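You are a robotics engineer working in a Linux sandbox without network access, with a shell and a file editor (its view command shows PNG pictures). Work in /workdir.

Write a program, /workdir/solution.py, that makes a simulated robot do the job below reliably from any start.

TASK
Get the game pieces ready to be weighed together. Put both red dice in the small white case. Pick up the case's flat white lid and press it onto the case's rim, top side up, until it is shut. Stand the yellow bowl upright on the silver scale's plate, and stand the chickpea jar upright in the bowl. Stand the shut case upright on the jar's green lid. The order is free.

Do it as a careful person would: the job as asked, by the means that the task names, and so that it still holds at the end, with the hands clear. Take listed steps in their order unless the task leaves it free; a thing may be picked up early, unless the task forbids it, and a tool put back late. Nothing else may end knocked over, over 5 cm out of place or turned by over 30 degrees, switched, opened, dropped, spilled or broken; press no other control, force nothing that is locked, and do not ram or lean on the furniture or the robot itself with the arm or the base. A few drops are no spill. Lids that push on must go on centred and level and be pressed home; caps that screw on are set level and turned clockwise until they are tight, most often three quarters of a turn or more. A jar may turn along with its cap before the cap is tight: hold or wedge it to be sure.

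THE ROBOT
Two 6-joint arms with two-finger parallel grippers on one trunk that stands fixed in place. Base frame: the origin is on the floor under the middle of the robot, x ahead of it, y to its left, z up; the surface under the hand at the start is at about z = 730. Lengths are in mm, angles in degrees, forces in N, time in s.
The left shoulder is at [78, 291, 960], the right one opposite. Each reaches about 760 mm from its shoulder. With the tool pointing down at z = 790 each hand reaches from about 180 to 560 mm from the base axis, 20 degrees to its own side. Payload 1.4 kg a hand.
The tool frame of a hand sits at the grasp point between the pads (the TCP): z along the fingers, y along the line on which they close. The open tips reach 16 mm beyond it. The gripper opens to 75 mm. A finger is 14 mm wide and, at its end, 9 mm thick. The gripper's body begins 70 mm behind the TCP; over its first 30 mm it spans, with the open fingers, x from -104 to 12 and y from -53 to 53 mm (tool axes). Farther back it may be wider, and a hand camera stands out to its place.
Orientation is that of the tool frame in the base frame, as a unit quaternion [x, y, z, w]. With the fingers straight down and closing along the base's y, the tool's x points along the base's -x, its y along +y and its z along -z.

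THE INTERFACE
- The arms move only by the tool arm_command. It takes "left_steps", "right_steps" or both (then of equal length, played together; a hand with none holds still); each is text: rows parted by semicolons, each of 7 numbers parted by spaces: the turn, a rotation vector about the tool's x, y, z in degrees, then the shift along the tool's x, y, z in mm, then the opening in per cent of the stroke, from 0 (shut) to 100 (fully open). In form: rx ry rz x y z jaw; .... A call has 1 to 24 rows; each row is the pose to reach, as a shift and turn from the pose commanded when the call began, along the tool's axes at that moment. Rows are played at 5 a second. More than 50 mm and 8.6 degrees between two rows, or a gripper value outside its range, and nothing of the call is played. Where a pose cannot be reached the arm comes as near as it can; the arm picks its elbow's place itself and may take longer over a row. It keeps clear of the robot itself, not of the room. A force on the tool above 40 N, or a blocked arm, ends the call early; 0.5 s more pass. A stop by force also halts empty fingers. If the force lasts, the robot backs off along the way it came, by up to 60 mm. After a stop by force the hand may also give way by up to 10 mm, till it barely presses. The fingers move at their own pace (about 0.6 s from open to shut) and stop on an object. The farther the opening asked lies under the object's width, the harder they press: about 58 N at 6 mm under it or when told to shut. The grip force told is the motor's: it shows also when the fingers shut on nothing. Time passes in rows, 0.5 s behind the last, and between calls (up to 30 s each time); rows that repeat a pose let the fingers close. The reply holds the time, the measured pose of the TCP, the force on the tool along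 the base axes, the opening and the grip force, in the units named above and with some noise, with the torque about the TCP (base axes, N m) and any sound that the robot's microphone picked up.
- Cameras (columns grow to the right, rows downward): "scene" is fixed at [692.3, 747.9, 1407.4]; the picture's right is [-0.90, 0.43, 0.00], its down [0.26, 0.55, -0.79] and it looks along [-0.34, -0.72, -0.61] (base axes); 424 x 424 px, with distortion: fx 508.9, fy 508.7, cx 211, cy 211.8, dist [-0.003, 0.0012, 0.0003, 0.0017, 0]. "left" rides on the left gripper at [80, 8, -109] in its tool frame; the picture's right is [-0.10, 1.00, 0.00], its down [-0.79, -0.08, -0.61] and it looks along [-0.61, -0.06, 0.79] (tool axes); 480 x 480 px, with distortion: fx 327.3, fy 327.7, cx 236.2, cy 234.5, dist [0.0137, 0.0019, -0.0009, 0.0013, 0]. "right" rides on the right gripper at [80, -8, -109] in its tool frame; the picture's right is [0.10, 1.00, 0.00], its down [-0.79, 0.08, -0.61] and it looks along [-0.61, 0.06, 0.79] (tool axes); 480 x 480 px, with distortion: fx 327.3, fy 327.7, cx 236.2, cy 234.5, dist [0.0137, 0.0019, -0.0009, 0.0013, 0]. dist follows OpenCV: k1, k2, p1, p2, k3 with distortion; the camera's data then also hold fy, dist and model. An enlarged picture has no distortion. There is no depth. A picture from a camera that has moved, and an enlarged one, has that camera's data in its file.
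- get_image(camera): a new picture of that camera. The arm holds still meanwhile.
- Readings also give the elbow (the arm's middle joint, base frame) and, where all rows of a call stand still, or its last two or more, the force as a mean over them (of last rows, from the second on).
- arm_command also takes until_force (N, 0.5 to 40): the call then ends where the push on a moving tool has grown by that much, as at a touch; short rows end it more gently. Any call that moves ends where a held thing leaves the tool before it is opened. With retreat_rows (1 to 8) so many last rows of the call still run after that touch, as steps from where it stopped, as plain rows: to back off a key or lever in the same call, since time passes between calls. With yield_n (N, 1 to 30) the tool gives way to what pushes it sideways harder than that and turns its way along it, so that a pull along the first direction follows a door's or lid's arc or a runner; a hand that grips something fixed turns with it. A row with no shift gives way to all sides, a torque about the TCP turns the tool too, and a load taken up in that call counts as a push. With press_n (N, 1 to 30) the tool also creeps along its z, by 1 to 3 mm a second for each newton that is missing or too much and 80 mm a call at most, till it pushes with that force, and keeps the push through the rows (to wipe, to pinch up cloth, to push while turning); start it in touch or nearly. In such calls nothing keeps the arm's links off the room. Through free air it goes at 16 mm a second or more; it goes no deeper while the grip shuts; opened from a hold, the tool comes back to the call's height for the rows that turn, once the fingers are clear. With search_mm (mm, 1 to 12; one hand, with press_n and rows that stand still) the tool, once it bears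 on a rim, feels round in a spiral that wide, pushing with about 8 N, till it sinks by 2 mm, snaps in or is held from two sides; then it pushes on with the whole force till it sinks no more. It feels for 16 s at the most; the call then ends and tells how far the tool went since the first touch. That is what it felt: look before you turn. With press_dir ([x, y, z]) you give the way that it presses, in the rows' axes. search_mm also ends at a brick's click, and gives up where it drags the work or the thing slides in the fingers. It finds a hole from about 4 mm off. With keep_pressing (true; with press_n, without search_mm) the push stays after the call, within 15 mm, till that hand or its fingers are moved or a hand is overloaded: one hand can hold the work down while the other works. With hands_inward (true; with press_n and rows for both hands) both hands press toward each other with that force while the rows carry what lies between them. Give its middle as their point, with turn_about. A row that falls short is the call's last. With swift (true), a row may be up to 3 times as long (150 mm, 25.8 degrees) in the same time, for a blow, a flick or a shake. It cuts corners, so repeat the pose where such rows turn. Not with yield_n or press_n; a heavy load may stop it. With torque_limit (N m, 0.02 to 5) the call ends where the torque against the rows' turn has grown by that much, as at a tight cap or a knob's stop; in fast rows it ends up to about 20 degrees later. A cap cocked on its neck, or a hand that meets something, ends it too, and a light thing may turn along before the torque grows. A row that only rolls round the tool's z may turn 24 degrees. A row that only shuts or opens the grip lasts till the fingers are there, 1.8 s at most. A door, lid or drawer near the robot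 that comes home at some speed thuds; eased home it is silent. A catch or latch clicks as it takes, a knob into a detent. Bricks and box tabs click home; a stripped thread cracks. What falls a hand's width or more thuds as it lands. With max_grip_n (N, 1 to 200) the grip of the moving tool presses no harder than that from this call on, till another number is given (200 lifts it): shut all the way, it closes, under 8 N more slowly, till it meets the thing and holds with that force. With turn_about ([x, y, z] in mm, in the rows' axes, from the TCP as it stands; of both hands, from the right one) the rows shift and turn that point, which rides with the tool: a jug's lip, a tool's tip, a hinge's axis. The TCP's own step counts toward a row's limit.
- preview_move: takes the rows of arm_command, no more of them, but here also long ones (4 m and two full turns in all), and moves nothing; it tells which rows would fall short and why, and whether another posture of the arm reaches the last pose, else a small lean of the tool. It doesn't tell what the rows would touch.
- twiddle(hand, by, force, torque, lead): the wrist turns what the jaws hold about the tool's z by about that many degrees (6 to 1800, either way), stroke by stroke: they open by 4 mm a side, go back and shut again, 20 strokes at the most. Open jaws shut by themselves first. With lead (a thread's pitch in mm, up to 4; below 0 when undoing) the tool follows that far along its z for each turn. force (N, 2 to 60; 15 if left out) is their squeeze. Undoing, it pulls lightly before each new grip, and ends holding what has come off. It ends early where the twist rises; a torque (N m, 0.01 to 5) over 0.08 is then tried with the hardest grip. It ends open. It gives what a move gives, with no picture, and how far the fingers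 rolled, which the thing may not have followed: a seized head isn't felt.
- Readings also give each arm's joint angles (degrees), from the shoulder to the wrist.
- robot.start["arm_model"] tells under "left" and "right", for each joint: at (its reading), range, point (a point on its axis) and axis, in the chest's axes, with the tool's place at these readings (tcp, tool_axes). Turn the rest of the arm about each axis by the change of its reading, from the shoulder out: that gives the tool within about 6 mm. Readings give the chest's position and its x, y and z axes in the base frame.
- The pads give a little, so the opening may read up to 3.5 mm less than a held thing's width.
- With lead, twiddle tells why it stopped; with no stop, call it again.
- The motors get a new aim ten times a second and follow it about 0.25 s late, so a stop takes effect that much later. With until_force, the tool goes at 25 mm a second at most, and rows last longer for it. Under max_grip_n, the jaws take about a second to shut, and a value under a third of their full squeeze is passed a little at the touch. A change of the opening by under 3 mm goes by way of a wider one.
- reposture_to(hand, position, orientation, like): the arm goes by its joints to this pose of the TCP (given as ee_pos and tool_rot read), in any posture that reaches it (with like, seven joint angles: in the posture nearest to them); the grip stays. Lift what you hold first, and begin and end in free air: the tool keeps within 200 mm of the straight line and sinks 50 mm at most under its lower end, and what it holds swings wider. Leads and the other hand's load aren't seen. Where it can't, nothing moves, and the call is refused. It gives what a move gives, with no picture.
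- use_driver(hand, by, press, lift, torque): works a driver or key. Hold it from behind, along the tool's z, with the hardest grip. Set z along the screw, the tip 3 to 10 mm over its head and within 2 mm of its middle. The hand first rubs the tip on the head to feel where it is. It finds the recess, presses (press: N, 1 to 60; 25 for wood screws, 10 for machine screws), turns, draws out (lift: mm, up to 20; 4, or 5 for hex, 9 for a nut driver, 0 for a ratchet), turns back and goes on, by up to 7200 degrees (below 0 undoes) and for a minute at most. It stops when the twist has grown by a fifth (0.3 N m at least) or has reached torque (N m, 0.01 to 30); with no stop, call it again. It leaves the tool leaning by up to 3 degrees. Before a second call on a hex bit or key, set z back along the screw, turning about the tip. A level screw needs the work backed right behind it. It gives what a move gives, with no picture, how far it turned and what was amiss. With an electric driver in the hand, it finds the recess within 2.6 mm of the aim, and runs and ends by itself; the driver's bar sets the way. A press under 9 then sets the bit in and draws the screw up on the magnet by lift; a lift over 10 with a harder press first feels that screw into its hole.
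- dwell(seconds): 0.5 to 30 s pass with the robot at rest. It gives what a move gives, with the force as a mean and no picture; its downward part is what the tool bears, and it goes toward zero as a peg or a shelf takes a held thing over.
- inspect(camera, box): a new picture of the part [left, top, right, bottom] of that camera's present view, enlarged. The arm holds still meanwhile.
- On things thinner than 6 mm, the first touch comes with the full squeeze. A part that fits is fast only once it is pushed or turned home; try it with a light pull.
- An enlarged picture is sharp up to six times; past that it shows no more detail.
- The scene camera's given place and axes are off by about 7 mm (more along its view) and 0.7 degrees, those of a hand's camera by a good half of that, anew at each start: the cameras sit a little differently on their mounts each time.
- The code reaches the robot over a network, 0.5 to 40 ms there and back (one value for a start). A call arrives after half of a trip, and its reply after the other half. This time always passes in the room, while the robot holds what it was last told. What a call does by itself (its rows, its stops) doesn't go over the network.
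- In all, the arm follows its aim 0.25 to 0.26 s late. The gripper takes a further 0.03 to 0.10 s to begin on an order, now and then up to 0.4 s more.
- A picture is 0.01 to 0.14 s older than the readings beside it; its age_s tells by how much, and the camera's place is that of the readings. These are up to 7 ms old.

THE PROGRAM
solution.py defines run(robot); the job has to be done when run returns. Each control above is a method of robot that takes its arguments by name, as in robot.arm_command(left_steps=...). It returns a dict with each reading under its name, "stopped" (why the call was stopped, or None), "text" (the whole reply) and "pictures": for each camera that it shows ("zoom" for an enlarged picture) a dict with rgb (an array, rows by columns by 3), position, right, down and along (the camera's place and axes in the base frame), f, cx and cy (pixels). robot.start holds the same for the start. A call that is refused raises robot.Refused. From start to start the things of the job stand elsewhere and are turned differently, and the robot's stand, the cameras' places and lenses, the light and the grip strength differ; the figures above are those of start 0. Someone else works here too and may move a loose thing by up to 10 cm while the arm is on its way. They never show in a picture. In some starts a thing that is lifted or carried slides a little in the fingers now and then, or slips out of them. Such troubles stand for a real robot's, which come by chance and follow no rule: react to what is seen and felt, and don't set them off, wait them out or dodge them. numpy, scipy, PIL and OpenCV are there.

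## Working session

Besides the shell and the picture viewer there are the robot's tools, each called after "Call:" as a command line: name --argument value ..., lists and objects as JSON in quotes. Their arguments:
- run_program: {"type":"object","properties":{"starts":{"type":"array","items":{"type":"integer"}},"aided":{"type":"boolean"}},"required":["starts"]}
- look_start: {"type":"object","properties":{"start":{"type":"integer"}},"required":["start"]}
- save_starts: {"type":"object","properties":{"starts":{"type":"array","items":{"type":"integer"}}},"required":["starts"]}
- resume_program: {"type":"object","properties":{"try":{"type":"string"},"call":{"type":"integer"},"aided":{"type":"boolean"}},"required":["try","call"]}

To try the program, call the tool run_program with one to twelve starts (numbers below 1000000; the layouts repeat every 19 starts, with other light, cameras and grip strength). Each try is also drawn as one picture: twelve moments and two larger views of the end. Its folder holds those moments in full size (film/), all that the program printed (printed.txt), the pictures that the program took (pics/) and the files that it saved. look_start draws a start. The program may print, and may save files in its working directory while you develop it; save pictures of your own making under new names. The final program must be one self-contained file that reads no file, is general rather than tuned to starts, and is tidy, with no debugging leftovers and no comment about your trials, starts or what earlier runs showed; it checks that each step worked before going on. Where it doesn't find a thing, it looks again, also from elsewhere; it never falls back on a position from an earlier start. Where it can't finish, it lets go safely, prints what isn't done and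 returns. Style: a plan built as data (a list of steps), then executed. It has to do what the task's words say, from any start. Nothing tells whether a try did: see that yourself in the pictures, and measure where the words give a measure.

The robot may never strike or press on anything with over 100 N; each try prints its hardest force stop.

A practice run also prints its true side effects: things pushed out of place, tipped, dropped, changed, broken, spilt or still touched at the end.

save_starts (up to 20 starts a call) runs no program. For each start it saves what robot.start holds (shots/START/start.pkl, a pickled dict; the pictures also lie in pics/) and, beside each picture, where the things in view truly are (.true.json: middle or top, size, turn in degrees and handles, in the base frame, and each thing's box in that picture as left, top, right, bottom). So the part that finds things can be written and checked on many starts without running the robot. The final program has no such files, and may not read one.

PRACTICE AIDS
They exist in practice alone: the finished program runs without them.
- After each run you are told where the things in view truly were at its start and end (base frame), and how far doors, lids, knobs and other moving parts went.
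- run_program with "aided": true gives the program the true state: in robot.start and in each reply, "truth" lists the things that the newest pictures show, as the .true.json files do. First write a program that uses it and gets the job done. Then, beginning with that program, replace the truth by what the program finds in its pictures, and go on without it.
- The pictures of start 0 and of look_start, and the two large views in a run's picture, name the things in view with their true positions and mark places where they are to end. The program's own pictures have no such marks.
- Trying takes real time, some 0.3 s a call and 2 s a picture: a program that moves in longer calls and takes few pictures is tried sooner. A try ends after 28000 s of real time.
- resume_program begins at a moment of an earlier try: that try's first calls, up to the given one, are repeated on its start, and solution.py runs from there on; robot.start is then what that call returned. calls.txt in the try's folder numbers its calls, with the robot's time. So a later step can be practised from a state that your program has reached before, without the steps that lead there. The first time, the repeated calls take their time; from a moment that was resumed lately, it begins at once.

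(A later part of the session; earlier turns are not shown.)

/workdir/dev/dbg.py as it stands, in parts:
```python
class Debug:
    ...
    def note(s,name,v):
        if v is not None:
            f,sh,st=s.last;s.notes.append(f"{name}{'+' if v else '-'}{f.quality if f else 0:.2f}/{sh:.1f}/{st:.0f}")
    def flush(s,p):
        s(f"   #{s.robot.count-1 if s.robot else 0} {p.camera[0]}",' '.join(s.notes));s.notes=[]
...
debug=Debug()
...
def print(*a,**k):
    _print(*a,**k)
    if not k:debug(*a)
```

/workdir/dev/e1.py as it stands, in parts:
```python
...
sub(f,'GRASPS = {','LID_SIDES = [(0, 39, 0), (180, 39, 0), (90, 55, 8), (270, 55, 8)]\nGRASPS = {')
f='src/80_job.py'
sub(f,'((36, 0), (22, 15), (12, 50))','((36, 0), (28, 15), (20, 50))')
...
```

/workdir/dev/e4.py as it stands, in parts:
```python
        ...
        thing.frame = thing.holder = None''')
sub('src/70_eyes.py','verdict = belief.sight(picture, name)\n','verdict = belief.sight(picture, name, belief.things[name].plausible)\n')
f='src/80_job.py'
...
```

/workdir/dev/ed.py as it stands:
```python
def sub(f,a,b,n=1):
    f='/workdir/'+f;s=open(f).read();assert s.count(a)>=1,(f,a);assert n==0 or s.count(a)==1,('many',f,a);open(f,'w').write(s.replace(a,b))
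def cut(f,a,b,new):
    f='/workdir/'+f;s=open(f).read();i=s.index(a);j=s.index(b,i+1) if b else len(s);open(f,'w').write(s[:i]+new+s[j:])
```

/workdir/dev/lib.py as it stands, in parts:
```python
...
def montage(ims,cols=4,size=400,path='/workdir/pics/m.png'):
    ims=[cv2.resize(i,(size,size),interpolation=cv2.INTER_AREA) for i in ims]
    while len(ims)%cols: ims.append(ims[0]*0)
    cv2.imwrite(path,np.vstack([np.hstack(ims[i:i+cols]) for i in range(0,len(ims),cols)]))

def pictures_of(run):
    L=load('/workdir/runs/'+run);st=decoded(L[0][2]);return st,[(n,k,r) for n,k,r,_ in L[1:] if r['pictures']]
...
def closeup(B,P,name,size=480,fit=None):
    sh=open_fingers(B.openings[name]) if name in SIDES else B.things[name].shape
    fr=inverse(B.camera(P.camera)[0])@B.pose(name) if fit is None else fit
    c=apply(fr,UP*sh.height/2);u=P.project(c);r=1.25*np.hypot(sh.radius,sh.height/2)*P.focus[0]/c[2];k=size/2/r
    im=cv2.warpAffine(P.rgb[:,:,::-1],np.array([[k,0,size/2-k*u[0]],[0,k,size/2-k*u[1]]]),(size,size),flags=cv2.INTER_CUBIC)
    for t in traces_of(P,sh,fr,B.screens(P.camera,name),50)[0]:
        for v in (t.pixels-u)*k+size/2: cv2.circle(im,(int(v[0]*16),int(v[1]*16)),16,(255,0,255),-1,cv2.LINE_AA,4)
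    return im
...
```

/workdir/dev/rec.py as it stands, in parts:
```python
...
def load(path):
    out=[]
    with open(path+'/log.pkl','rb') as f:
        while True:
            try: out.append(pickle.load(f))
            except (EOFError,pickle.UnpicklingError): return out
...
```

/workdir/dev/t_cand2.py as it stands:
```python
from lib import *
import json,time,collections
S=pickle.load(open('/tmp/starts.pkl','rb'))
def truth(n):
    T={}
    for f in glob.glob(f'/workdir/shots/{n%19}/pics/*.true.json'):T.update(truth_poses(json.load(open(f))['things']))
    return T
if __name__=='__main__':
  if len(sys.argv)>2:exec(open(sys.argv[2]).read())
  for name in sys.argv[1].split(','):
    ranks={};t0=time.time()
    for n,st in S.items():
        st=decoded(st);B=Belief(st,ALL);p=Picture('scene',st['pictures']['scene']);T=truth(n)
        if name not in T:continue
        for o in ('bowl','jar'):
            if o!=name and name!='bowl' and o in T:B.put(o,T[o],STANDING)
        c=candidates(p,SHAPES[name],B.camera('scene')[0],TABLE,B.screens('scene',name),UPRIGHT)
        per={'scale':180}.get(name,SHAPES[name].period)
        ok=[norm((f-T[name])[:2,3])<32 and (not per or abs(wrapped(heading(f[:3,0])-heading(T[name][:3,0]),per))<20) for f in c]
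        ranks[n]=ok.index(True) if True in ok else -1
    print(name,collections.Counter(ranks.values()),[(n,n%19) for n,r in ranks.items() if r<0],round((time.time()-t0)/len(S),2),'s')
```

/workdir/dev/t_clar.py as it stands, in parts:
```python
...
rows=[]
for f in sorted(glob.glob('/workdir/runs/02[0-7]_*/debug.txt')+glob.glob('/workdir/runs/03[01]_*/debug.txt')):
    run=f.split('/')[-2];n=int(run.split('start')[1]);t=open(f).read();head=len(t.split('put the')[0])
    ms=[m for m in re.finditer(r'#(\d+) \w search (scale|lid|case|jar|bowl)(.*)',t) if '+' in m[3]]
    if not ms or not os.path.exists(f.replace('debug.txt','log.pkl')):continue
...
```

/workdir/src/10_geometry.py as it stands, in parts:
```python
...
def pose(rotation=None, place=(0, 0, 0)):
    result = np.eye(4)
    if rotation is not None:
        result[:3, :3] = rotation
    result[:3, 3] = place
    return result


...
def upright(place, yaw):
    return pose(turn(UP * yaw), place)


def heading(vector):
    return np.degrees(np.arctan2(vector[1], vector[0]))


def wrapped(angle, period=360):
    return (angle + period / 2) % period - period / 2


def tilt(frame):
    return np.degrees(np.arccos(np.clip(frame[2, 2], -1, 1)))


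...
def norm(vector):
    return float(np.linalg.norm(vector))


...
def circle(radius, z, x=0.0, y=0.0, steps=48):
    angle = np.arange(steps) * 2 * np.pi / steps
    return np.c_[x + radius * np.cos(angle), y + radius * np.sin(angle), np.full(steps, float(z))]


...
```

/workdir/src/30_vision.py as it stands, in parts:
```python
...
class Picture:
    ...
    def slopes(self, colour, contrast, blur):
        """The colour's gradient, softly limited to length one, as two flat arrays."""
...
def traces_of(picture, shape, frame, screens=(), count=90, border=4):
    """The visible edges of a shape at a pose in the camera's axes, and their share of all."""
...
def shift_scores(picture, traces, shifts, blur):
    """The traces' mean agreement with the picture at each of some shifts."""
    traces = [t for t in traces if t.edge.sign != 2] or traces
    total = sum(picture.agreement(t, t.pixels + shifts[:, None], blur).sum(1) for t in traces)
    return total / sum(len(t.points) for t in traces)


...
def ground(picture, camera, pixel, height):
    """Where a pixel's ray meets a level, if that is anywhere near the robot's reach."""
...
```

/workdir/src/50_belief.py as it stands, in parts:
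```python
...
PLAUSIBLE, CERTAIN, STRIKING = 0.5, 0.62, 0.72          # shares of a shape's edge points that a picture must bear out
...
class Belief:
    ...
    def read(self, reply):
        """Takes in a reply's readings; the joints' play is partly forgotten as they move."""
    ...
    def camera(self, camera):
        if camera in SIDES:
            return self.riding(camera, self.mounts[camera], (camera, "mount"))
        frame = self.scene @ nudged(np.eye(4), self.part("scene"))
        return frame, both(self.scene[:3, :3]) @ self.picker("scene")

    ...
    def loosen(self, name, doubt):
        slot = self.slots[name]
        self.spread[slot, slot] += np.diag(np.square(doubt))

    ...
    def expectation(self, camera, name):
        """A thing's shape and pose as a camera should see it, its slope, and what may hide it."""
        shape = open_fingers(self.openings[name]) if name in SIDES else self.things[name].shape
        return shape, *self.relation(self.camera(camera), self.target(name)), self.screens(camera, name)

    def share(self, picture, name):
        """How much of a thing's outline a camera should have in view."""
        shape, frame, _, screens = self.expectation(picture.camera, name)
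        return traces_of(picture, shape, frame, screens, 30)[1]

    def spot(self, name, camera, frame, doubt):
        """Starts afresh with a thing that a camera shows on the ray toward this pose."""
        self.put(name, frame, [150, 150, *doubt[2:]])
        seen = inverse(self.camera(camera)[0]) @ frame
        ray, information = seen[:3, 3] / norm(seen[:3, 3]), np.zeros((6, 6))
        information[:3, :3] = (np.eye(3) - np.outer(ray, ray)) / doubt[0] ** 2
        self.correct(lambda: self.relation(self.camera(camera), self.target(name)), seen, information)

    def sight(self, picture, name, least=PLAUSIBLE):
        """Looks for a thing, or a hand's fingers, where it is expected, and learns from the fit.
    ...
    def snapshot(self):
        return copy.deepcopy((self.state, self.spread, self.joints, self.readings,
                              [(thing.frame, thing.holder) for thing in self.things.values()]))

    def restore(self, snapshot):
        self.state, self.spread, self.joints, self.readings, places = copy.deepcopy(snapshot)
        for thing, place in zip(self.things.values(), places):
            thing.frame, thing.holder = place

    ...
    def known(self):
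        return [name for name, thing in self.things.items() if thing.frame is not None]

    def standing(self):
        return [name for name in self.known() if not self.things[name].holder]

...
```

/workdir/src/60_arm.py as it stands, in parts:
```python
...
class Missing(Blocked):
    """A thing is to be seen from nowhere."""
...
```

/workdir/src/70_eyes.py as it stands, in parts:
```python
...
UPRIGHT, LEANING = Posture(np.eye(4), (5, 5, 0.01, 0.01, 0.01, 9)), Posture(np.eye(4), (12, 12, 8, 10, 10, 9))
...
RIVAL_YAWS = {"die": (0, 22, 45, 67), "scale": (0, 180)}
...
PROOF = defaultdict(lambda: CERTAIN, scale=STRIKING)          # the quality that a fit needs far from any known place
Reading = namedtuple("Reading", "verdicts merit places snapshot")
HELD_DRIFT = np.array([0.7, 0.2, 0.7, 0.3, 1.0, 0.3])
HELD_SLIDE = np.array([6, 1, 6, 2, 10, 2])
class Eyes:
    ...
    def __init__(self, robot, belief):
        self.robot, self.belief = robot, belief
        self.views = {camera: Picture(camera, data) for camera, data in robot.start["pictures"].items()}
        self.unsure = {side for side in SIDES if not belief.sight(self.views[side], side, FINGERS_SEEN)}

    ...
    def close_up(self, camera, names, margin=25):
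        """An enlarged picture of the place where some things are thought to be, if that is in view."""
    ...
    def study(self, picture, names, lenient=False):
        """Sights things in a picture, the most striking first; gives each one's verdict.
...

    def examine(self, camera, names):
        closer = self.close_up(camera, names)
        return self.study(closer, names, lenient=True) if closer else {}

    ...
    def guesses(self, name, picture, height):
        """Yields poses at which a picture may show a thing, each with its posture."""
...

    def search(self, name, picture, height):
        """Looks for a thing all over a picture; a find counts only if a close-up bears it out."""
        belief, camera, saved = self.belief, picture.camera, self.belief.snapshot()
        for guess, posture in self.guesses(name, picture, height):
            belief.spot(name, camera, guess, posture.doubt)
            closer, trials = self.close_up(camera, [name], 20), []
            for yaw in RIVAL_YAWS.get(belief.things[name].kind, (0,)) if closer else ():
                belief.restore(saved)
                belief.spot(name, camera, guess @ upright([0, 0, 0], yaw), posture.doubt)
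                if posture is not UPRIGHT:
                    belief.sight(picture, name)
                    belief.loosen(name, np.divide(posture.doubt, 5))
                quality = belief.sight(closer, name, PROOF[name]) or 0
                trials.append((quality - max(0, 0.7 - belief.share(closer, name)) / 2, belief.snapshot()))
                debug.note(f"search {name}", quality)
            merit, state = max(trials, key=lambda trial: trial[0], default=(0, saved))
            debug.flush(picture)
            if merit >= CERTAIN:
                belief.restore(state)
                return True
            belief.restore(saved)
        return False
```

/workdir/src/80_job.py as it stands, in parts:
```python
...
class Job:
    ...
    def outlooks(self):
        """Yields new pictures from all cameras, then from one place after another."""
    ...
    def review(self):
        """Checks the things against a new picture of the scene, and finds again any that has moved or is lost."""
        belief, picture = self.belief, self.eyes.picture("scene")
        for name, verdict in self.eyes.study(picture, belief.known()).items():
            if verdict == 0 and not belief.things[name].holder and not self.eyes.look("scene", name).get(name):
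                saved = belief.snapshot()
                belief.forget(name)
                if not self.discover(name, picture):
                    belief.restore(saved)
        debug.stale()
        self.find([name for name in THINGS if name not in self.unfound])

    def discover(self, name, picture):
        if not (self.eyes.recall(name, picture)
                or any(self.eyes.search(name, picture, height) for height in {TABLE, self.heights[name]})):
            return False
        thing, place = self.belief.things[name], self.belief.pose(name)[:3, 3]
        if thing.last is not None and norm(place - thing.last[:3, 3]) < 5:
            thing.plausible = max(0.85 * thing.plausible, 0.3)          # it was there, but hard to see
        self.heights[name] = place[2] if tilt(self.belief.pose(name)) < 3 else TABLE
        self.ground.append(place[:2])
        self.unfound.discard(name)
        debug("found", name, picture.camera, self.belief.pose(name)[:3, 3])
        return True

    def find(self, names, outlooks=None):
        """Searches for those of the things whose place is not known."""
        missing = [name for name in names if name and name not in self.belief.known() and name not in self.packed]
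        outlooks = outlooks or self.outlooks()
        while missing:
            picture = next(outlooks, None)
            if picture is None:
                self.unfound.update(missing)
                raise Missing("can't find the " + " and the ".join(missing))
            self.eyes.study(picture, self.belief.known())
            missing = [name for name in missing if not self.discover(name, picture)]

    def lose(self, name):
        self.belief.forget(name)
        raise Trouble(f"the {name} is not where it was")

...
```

```bash
cd /workdir/dev; ls /tmp/starts.pkl; cat > t_grain.py <<'E'
from t_cand2 import *
import re
rows=[]
files=sorted(glob.glob('/workdir/runs/02[0-7]_*/debug.txt')+glob.glob('/workdir/runs/03[12]_*/debug.txt'))
part=int(sys.argv[1])
for f in files[part::2]:
    run=f.split('/')[-2];n=int(run.split('start')[1]);t=open(f).read();head=len(t.split('put the')[0])
    ms=[m for m in re.finditer(r'#(\d+) \w search (scale|lid|case|jar|bowl)(.*)',t) if m.start()<head]
    if not ms or not os.path.exists(f.replace('debug.txt','log.pkl')):continue
    st,P=pictures_of(run);T=truth(n)
    for m in ms:
        j,name=int(m[1]),m[2]
        if max(map(float,re.findall(r'[+-](\d\.\d\d)/',m[3])))<0.45:continue
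        best=None
        for yaw in RIVAL_YAWS.get(name,(0,)):
            B,p=restore(st,P[j])
            if B.things[name].frame is None:continue
            if yaw:B.spot(name,p.camera,B.pose(name)@upright([0,0,0],yaw),UPRIGHT.doubt)
            q=B.sight(p,name,0.3)
            if q and (best is None or q>best[0]):best=(q,B,debug.last[0])
        if not best:continue
        q,B,fit=best;sh,fr,sl,sc=B.expectation(p.camera,name)
        tr=traces_of(p,sh,fit.frame,sc)[0];tr=[x for x in tr if x.edge.sign!=2]
        size=sh.radius*p.focus[0]/fit.frame[2,3]
        sft=circle(1,0,steps=16)[:,:2];sft=np.vstack([sft*size*0.3,sft*size*0.5])
        out=[]
        for blur in (1.0,2.5):
            c=shift_scores(p,tr,np.zeros((1,2)),blur)[0];s=shift_scores(p,tr,sft,blur)
            px=np.vstack([x.pixels for x in tr])[:,None]+sft;px=np.clip(px.reshape(-1,2).round().astype(int),0,p.size-1)
            gx,gy=p.slopes('grey',1,blur);at=px[:,1]*p.size+px[:,0]
            out+=[c,s.mean(),np.median(np.hypot(gx[at],gy[at]))]
        true=norm((B.pose(name)-T[name])[:2,3])<30 and (name!='scale' or abs(wrapped(heading(B.pose(name)[:3,0])-heading(T[name][:3,0]),180))<15)
        rows.append((name,true,run,j,p.camera,round(q,2),*np.round(np.array(out,float),2).tolist(),round(size)))
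pickle.dump(rows,open(f'/tmp/grain{part}.pkl','wb'))
E
(python3 t_grain.py 0 & python3 t_grain.py 1; wait) 2>&1 | tail; cat > t_grain2.py <<'E'
import pickle,numpy as np
rows=pickle.load(open('/tmp/grain0.pkl','rb'))+pickle.load(open('/tmp/grain1.pkl','rb'))
for name in ('scale','lid','case','jar','bowl'):
    a=np.array([r[5:] for r in rows if r[0]==name and r[1]]);print(name,'true',len(a));print(np.percentile(a,[0,5,50,95,100],axis=0).round(2))
    for r in sorted(rows,key=lambda r:-r[5]):
        if r[0]==name and not r[1] and r[5]>=0.55:print('    ',r[2:])
E
python3 t_grain2.py
```

```text
/tmp/starts.pkl
scale true 90
[[6.50e-01 5.60e-01 1.00e-02 1.30e-01 6.40e-01 1.00e-02 2.00e-01 1.77e+02]
 [7.60e-01 6.60e-01 2.00e-02 1.40e-01 6.50e-01 3.00e-02 2.30e-01 1.79e+02]
 [8.80e-01 7.80e-01 3.00e-02 2.00e-01 7.50e-01 5.00e-02 3.70e-01 1.80e+02]
 [9.60e-01 8.50e-01 7.00e-02 2.60e-01 8.20e-01 1.00e-01 4.90e-01 2.05e+02]
 [9.90e-01 8.60e-01 1.00e-01 3.00e-01 9.10e-01 1.60e-01 5.30e-01 2.12e+02]]
     ('031_start134', 10, 'scene', np.float64(0.65), 0.23, 0.05, 0.53, 0.19, 0.01, 0.52, 186)
     ('031_start134', 2, 'scene', np.float64(0.62), 0.52, 0.11, 0.25, 0.57, 0.15, 0.47, 185)
     ('031_start130', 12, 'scene', np.float64(0.61), 0.25, 0.11, 0.4, 0.27, 0.13, 0.43, 180)
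     ('031_start134', 4, 'scene', np.float64(0.61), 0.26, 0.05, 0.53, 0.18, 0.01, 0.52, 185)
     ('031_start134', 3, 'scene', np.float64(0.6), 0.53, 0.15, 0.3, 0.57, 0.21, 0.51, 186)
     ('031_start138', 2, 'scene', np.float64(0.55), 0.49, 0.08, 0.24, 0.55, 0.12, 0.42, 181)
lid true 105
[[ 4.80e-01  6.10e-01 -3.00e-02  1.30e-01  6.60e-01 -2.00e-02  3.10e-01
   7.90e+01]
 [ 5.30e-01  6.10e-01 -2.00e-02  1.90e-01  6.90e-01 -2.00e-02  3.70e-01
   8.32e+01]
 [ 8.90e-01  7.30e-01  1.00e-02  2.40e-01  7.60e-01  3.00e-02  4.60e-01
   1.00e+02]
 [ 9.70e-01  7.80e-01  4.00e-02  3.00e-01  8.10e-01  8.00e-02  5.30e-01
   1.37e+02]
 [ 9.80e-01  8.00e-01  1.10e-01  3.20e-01  8.30e-01  2.10e-01  5.60e-01
   1.45e+02]]
     ('021_start78', 4, 'scene', np.float64(0.89), 0.16, -0.04, 0.29, 0.01, -0.02, 0.44, 108)
     ('021_start78', 8, 'scene', np.float64(0.56), 0.14, -0.06, 0.3, 0.22, -0.06, 0.46, 106)
case true 89
[[ 8.1e-01  5.8e-01 -6.0e-02  2.5e-01  5.6e-01 -9.0e-02  4.7e-01  6.4e+01]
 [ 8.4e-01  6.1e-01 -3.0e-02  2.8e-01  5.8e-01 -5.0e-02  4.8e-01  6.8e+01]
 [ 8.9e-01  6.4e-01  1.0e-02  3.3e-01  6.6e-01  2.0e-02  5.4e-01  8.0e+01]
 [ 9.4e-01  7.0e-01  2.0e-02  4.2e-01  7.3e-01  5.0e-02  6.3e-01  8.9e+01]
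 [ 9.6e-01  7.5e-01  3.0e-02  4.5e-01  7.8e-01  7.0e-02  6.6e-01  9.5e+01]]
     ('032_start149', 5, 'scene', np.float64(0.72), 0.67, 0.09, 0.19, 0.63, 0.16, 0.38, 49)
     ('025_start111', 4, 'scene', np.float64(0.69), 0.62, -0.01, 0.13, 0.62, -0.02, 0.24, 54)
     ('031_start139', 11, 'scene', np.float64(0.61), 0.53, 0.01, 0.13, 0.63, 0.05, 0.18, 59)
     ('031_start139', 3, 'scene', np.float64(0.59), 0.51, 0.01, 0.13, 0.61, 0.05, 0.18, 59)
     ('031_start136', 3, 'scene', np.float64(0.58), 0.46, -0.0, 0.13, 0.47, 0.05, 0.17, 59)
     ('031_start139', 10, 'scene', np.float64(0.55), 0.34, -0.06, 0.42, 0.36, -0.05, 0.56, 70)
jar true 91
[[ 6.6e-01  5.2e-01 -7.0e-02  2.2e-01  6.2e-01 -5.0e-02  4.5e-01  6.7e+01]
 [ 7.5e-01  5.4e-01 -5.0e-02  2.5e-01  6.5e-01 -4.0e-02  4.9e-01  7.9e+01]
 [ 7.9e-01  6.4e-01 -1.0e-02  3.1e-01  7.5e-01  3.0e-02  5.4e-01  8.1e+01]
 [ 8.6e-01  7.2e-01  2.0e-02  4.4e-01  8.0e-01  7.0e-02  6.2e-01  8.4e+01]
 [ 9.8e-01  7.3e-01  7.0e-02  5.1e-01  8.1e-01  1.4e-01  6.6e-01  8.7e+01]]
     ('024_start10', 74, 'left', np.float64(0.9), 0.66, 0.03, 0.36, 0.69, 0.05, 0.6, 104)
     ('024_start7', 31, 'scene', np.float64(0.85), 0.59, -0.02, 0.32, 0.72, 0.02, 0.58, 81)
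     ('024_start14', 129, 'scene', np.float64(0.74), 0.24, 0.05, 0.22, 0.31, 0.11, 0.38, 88)
     ('024_start12', 46, 'left', np.float64(0.73), 0.5, -0.07, 0.34, 0.5, -0.05, 0.58, 88)
     ('024_start14', 106, 'right', np.float64(0.71), 0.51, 0.1, 0.36, 0.54, 0.12, 0.5, 89)
     ('024_start14', 27, 'scene', np.float64(0.7), 0.24, 0.06, 0.21, 0.32, 0.11, 0.39, 88)
     ('024_start14', 42, 'scene', np.float64(0.7), 0.24, 0.05, 0.22, 0.32, 0.11, 0.39, 88)
     ('024_start14', 144, 'scene', np.float64(0.7), 0.24, 0.06, 0.22, 0.31, 0.11, 0.39, 88)
     ('024_start10', 72, 'left', np.float64(0.69), 0.57, 0.06, 0.5, 0.62, 0.13, 0.61, 101)
     ('024_start10', 71, 'left', np.float64(0.67), 0.5, 0.07, 0.48, 0.53, 0.11, 0.59, 102)
     ('024_start4', 50, 'scene', np.float64(0.65), 0.31, -0.03, 0.57, 0.42, 0.01, 0.74, 81)
     ('024_start14', 51, 'left', np.float64(0.63), 0.46, 0.16, 0.35, 0.52, 0.24, 0.57, 97)
     ('024_start14', 102, 'right', np.float64(0.62), 0.39, 0.15, 0.44, 0.54, 0.25, 0.68, 92)
     ('024_start10', 49, 'scene', np.float64(0.6), 0.49, 0.04, 0.53, 0.61, 0.08, 0.71, 85)
     ('024_start10', 54, 'right', np.float64(0.58), 0.42, -0.0, 0.39, 0.42, 0.04, 0.64, 93)
     ('024_start10', 59, 'scene', np.float64(0.58), 0.51, 0.04, 0.53, 0.61, 0.08, 0.71, 85)
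     ('024_start14', 185, 'right', np.float64(0.57), 0.38, -0.05, 0.33, 0.48, -0.04, 0.57, 115)
     ('024_start14', 197, 'right', np.float64(0.57), 0.41, 0.1, 0.42, 0.36, 0.11, 0.63, 92)
     ('024_start14', 125, 'right', np.float64(0.56), 0.35, 0.06, 0.45, 0.34, 0.09, 0.66, 93)
     ('024_start10', 67, 'left', np.float64(0.55), 0.45, 0.02, 0.16, 0.51, 0.04, 0.29, 100)
     ('024_start14', 83, 'right', np.float64(0.55), 0.38, -0.04, 0.3, 0.48, -0.03, 0.54, 114)
bowl true 92
[[ 5.90e-01  4.90e-01 -2.00e-02  2.00e-01  5.20e-01 -2.00e-02  3.70e-01
   1.41e+02]
 [ 7.70e-01  5.40e-01 -1.00e-02  2.10e-01  5.80e-01 -0.00e+00  3.80e-01
   1.50e+02]
 [ 8.70e-01  6.60e-01  0.00e+00  2.30e-01  7.30e-01  2.00e-02  4.10e-01
   1.54e+02]
 [ 9.40e-01  7.00e-01  0.00e+00  3.10e-01  7.80e-01  3.00e-02  5.20e-01
   1.57e+02]
 [ 1.00e+00  8.00e-01  1.00e-02  3.40e-01  8.60e-01  3.00e-02  5.50e-01
   1.60e+02]]
     ('024_start10', 24, 'scene', np.float64(0.88), 0.71, -0.01, 0.21, 0.78, -0.01, 0.38, 156)
```

```bash
cd /workdir/dev; cat > t_ph.py <<'E'
from lib import *
ims=[]
for run,j in (('032_start149',5),('025_start111',4),('031_start139',11),('021_start78',4)):
    st,P=pictures_of(run);B,p=restore(st,P[j]);name='lid' if '78' in run else 'case'
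    q=B.sight(p,name,0.3);fit=debug.last[0]
    sh,fr,sl,sc=B.expectation(p.camera,name)
    print(run,q,fit.clarity,fit.count,fit.share,B.pose(name)[:3,3],[(t.edge.kind,len(t.points)) for t in traces_of(p,sh,fit.frame,sc)[0]], tilt(B.camera(p.camera)[0]@fit.frame))
    ims.append(closeup(B,p,name,fit=fit.frame))
montage(ims)
E
python3 t_ph.py
```

```text
032_start149 0.7246376811594203 0.66193575 50 1.0 [438.37 982.9  730.  ] [('solid', 69)] 0.5639625062758358
025_start111 0.6944444444444444 0.62212306 50 0.5142857142857142 [  95.74 -575.91  730.  ] [('face', 38), ('solid', 35)] 0.38882229785738776
031_start139 0.6086956521739131 0.5960156 42 0.44516129032258067 [  55.14 -475.09  730.  ] [('face', 37), ('solid', 34)] 1.7077368891263094
021_start78 0.8888888888888888 0.87334543 24 0.12162162162162163 [535.54 -46.   730.  ] [('solid', 90), ('brow', 42), ('face', 90)] 6.014850683594
```

View /workdir/pics/m.png

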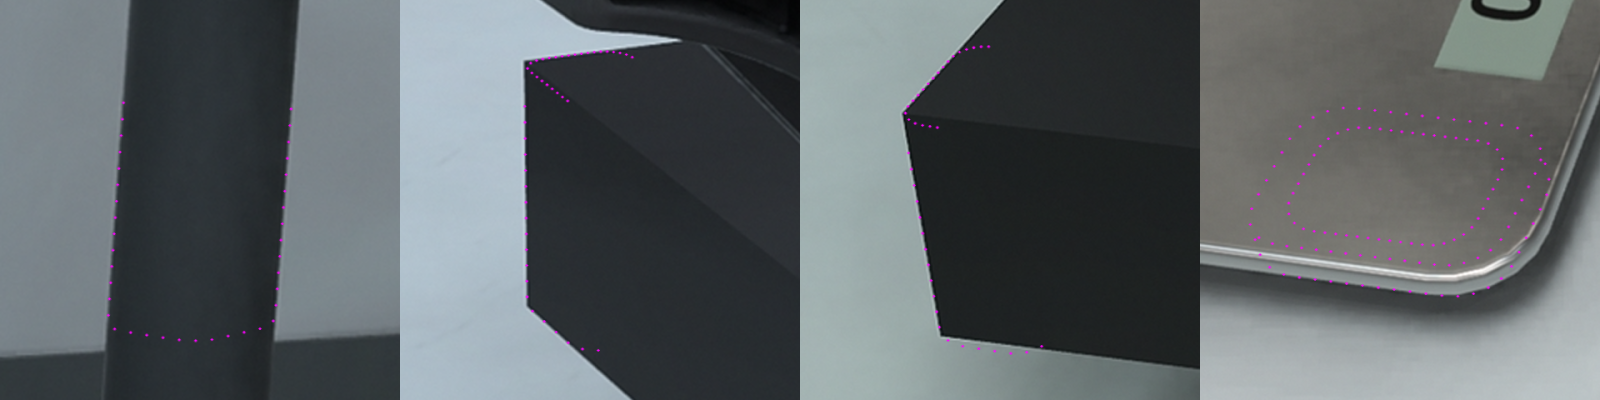

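```bash
cd /workdir/dev; rm -rf /tmp/src_e17; cp -r ../src /tmp/src_e17; cat ed.py; cat > e17.py <<'E'
from ed import *
f='src/70_eyes.py'
sub(f,'''Reading = namedtuple("Reading", "verdicts merit places snapshot")
''','''CLEAR = defaultdict(lambda: CERTAIN, case=0.8, lid=0.8, scale=0.8)          # and the one that needs no second view
Hunch = namedtuple("Hunch", "eye merit")
Reading = namedtuple("Reading", "verdicts merit places snapshot")
''')
sub(f,'''        self.robot, self.belief = robot, belief
        self.views''','''        self.robot, self.belief, self.hunches = robot, belief, {}
        self.views''')
sub(f,'''    def examine(self, camera, names):''','''    def cross_check(self, picture):
        """Sights all things. A hunch that shows from another place is settled; one that fails to is easily beaten."""
        for name, verdict in self.study(picture, self.belief.known()).items():
            if name in self.hunches and verdict is not None and norm(picture.given[:3, 3] - self.hunches[name].eye) > 80:
                hunch = self.hunches.pop(name)
                if not verdict:
                    self.hunches[name] = hunch._replace(merit=CERTAIN)

    def examine(self, camera, names):''')
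sub(f,'''.get(name):
            return True
        belief.restore(saved)''','''.get(name):
            self.hunches.pop(name, None)
            return True
        belief.restore(saved)''')
s=open('/workdir/'+f).read()
s=s[:s.index('    def search(self')]+'''    def search(self, name, picture, height):
        """Looks for a thing all over a picture, and keeps the find that a close-up bears out best.

        A find that is not clear is a hunch, which only a better find replaces.
        """
        belief, camera, saved = self.belief, picture.camera, self.belief.snapshot()
        merit, state = self.hunches[name].merit + 0.03 if name in self.hunches else CERTAIN, None
        for guess, posture in self.guesses(name, picture, height):
            belief.spot(name, camera, guess, posture.doubt)
            closer = self.close_up(camera, [name], 20)
            for yaw in RIVAL_YAWS.get(belief.things[name].kind, (0,)) if closer else ():
                belief.restore(saved)
                belief.spot(name, camera, guess @ upright([0, 0, 0], yaw), posture.doubt)
                if posture is not UPRIGHT:
                    belief.sight(picture, name)
                    belief.loosen(name, np.divide(posture.doubt, 5))
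                quality = belief.sight(closer, name, PROOF[name]) or 0
                debug.note(f"search {name}", quality)
                quality -= max(0, 0.7 - belief.share(closer, name)) / 2
                if quality >= merit:
                    merit, state = quality, belief.snapshot()
            debug.flush(picture)
            belief.restore(saved)
            if state and merit >= CLEAR[name]:
                break
        if state:
            belief.restore(state)
            self.hunches.pop(name, None)
            if merit < CLEAR[name]:
                self.hunches[name] = Hunch(picture.given[:3, 3], merit)
        return bool(state)
'''
open('/workdir/'+f,'w').write(s)
f='src/80_job.py'
sub(f,'''        belief, picture = self.belief, self.eyes.picture("scene")
''','''        belief, picture = self.belief, self.eyes.picture("scene")
        self.ground += [belief.pose(name)[:2, 3] for name in belief.standing() if name not in self.eyes.hunches]
''')
sub(f,'''        self.ground.append(place[:2])
''','')
cut(f,'    def find(self, names','    def lose(self','''    def wanted(self, names):
        return [name for name in names if name and name not in self.packed
                and (name not in self.belief.known() or name in self.eyes.hunches)]

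    def find(self, names, outlooks=None):
        """Searches for those of the things whose place is not known, or only a hunch."""
        for picture in (outlooks or self.outlooks()) if self.wanted(names) else ():
            self.eyes.cross_check(picture)
            for name in self.wanted(names):
                self.discover(name, picture)
            if not self.wanted(names):
                return
        self.eyes.hunches.clear()
        self.unfound.update(self.wanted(names))
        if self.wanted(names):
            raise Missing("can't find the " + " and the ".join(self.wanted(names)))

''')
E
python3 e17.py; sed -n '/def wanted/,/def glance/p' ../src/80_job.py
```

```text
def sub(f,a,b,n=1):
    f='/workdir/'+f;s=open(f).read();assert s.count(a)>=1,(f,a);assert n==0 or s.count(a)==1,('many',f,a);open(f,'w').write(s.replace(a,b))
def cut(f,a,b,new):
    f='/workdir/'+f;s=open(f).read();i=s.index(a);j=s.index(b,i+1) if b else len(s);open(f,'w').write(s[:i]+new+s[j:])
    def wanted(self, names):
        return [name for name in names if name and name not in self.packed
                and (name not in self.belief.known() or name in self.eyes.hunches)]

    def find(self, names, outlooks=None):
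        """Searches for those of the things whose place is not known, or only a hunch."""
        for picture in (outlooks or self.outlooks()) if self.wanted(names) else ():
            self.eyes.cross_check(picture)
            for name in self.wanted(names):
                self.discover(name, picture)
            if not self.wanted(names):
                return
        self.eyes.hunches.clear()
        self.unfound.update(self.wanted(names))
        if self.wanted(names):
            raise Missing("can't find the " + " and the ".join(self.wanted(names)))

    def lose(self, name):
        self.belief.forget(name)
        raise Trouble(f"the {name} is not where it was")

    def glance(self, name, *others):
```

```bash
cd /workdir; cat dev/build.py; python3 dev/build.py; python3 -m pyflakes solution.py 2>&1 | head; awk 'length>120' src/*.py | grep -v debug; cat dev/x_off.py | head -40
```

```text
import glob,sys,re
# usage: build.py [extra.py]  -> dev build with logging; build.py final -> plain
src='\n\n'.join(open(f).read().strip('\n')+'\n' for f in sorted(glob.glob('/workdir/src/*.py')))
if sys.argv[1:]==['final']:
    src=re.sub(r'(?m)^ *debug[(.].*\n','',src)
else:
    src+='\n\n'+open('/workdir/dev/rec.py').read()+open('/workdir/dev/dbg.py').read()+'\nnp.set_printoptions(precision=1,suppress=True,linewidth=170)\n'
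    for f in sys.argv[1:]: src+='\n'+open(f).read()
    src+='\n_run=run\ndef run(robot):\n    R=Rec(robot);init=Belief.__init__;debug.robot=R\n    def hook(self,*a): init(self,*a);R.belief=self\n    Belief.__init__=hook\n    _run(R)\n'
open('/workdir/solution.py','w').write(src)
python3.13: No module named pyflakes
            if name in self.hunches and verdict is not None and norm(picture.given[:3, 3] - self.hunches[name].eye) > 80:
# practice only: the first placing of jar and case is off
_so=stand_on;_seen=set()
def stand_off(job,name,support):
    first=name not in _seen;_seen.add(name)
    a=np.radians(job.belief.pose('scale')[0,3]*37)
    _so(job,name,support,np.array([np.cos(a),np.sin(a),0])*(16 if name=='case' else 14)*first)
PLAN[4]=PLAN[4]._replace(action=stand_off);PLAN[5]=PLAN[5]._replace(action=stand_off)
```

```bash
cd /workdir/dev; python3 - <<'E'
from ed import *
cut('src/70_eyes.py','            if name in self.hunches and verdict is not None','    def examine','''            hunch = self.hunches.get(name)
            if hunch and norm(picture.given[:3, 3] - hunch.eye) > 80:
                if verdict:
                    del self.hunches[name]
                elif verdict == 0:
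                    self.hunches[name] = hunch._replace(merit=CERTAIN)

''')
sub('src/80_job.py','''debug("found", name, picture.camera, self.belief.pose(name)[:3, 3])''','''debug("found", name, picture.camera, self.belief.pose(name)[:3, 3], "HUNCH" * (name in self.eyes.hunches))''')
E
cd ..; python3 dev/build.py
```

```text
(no output)
```

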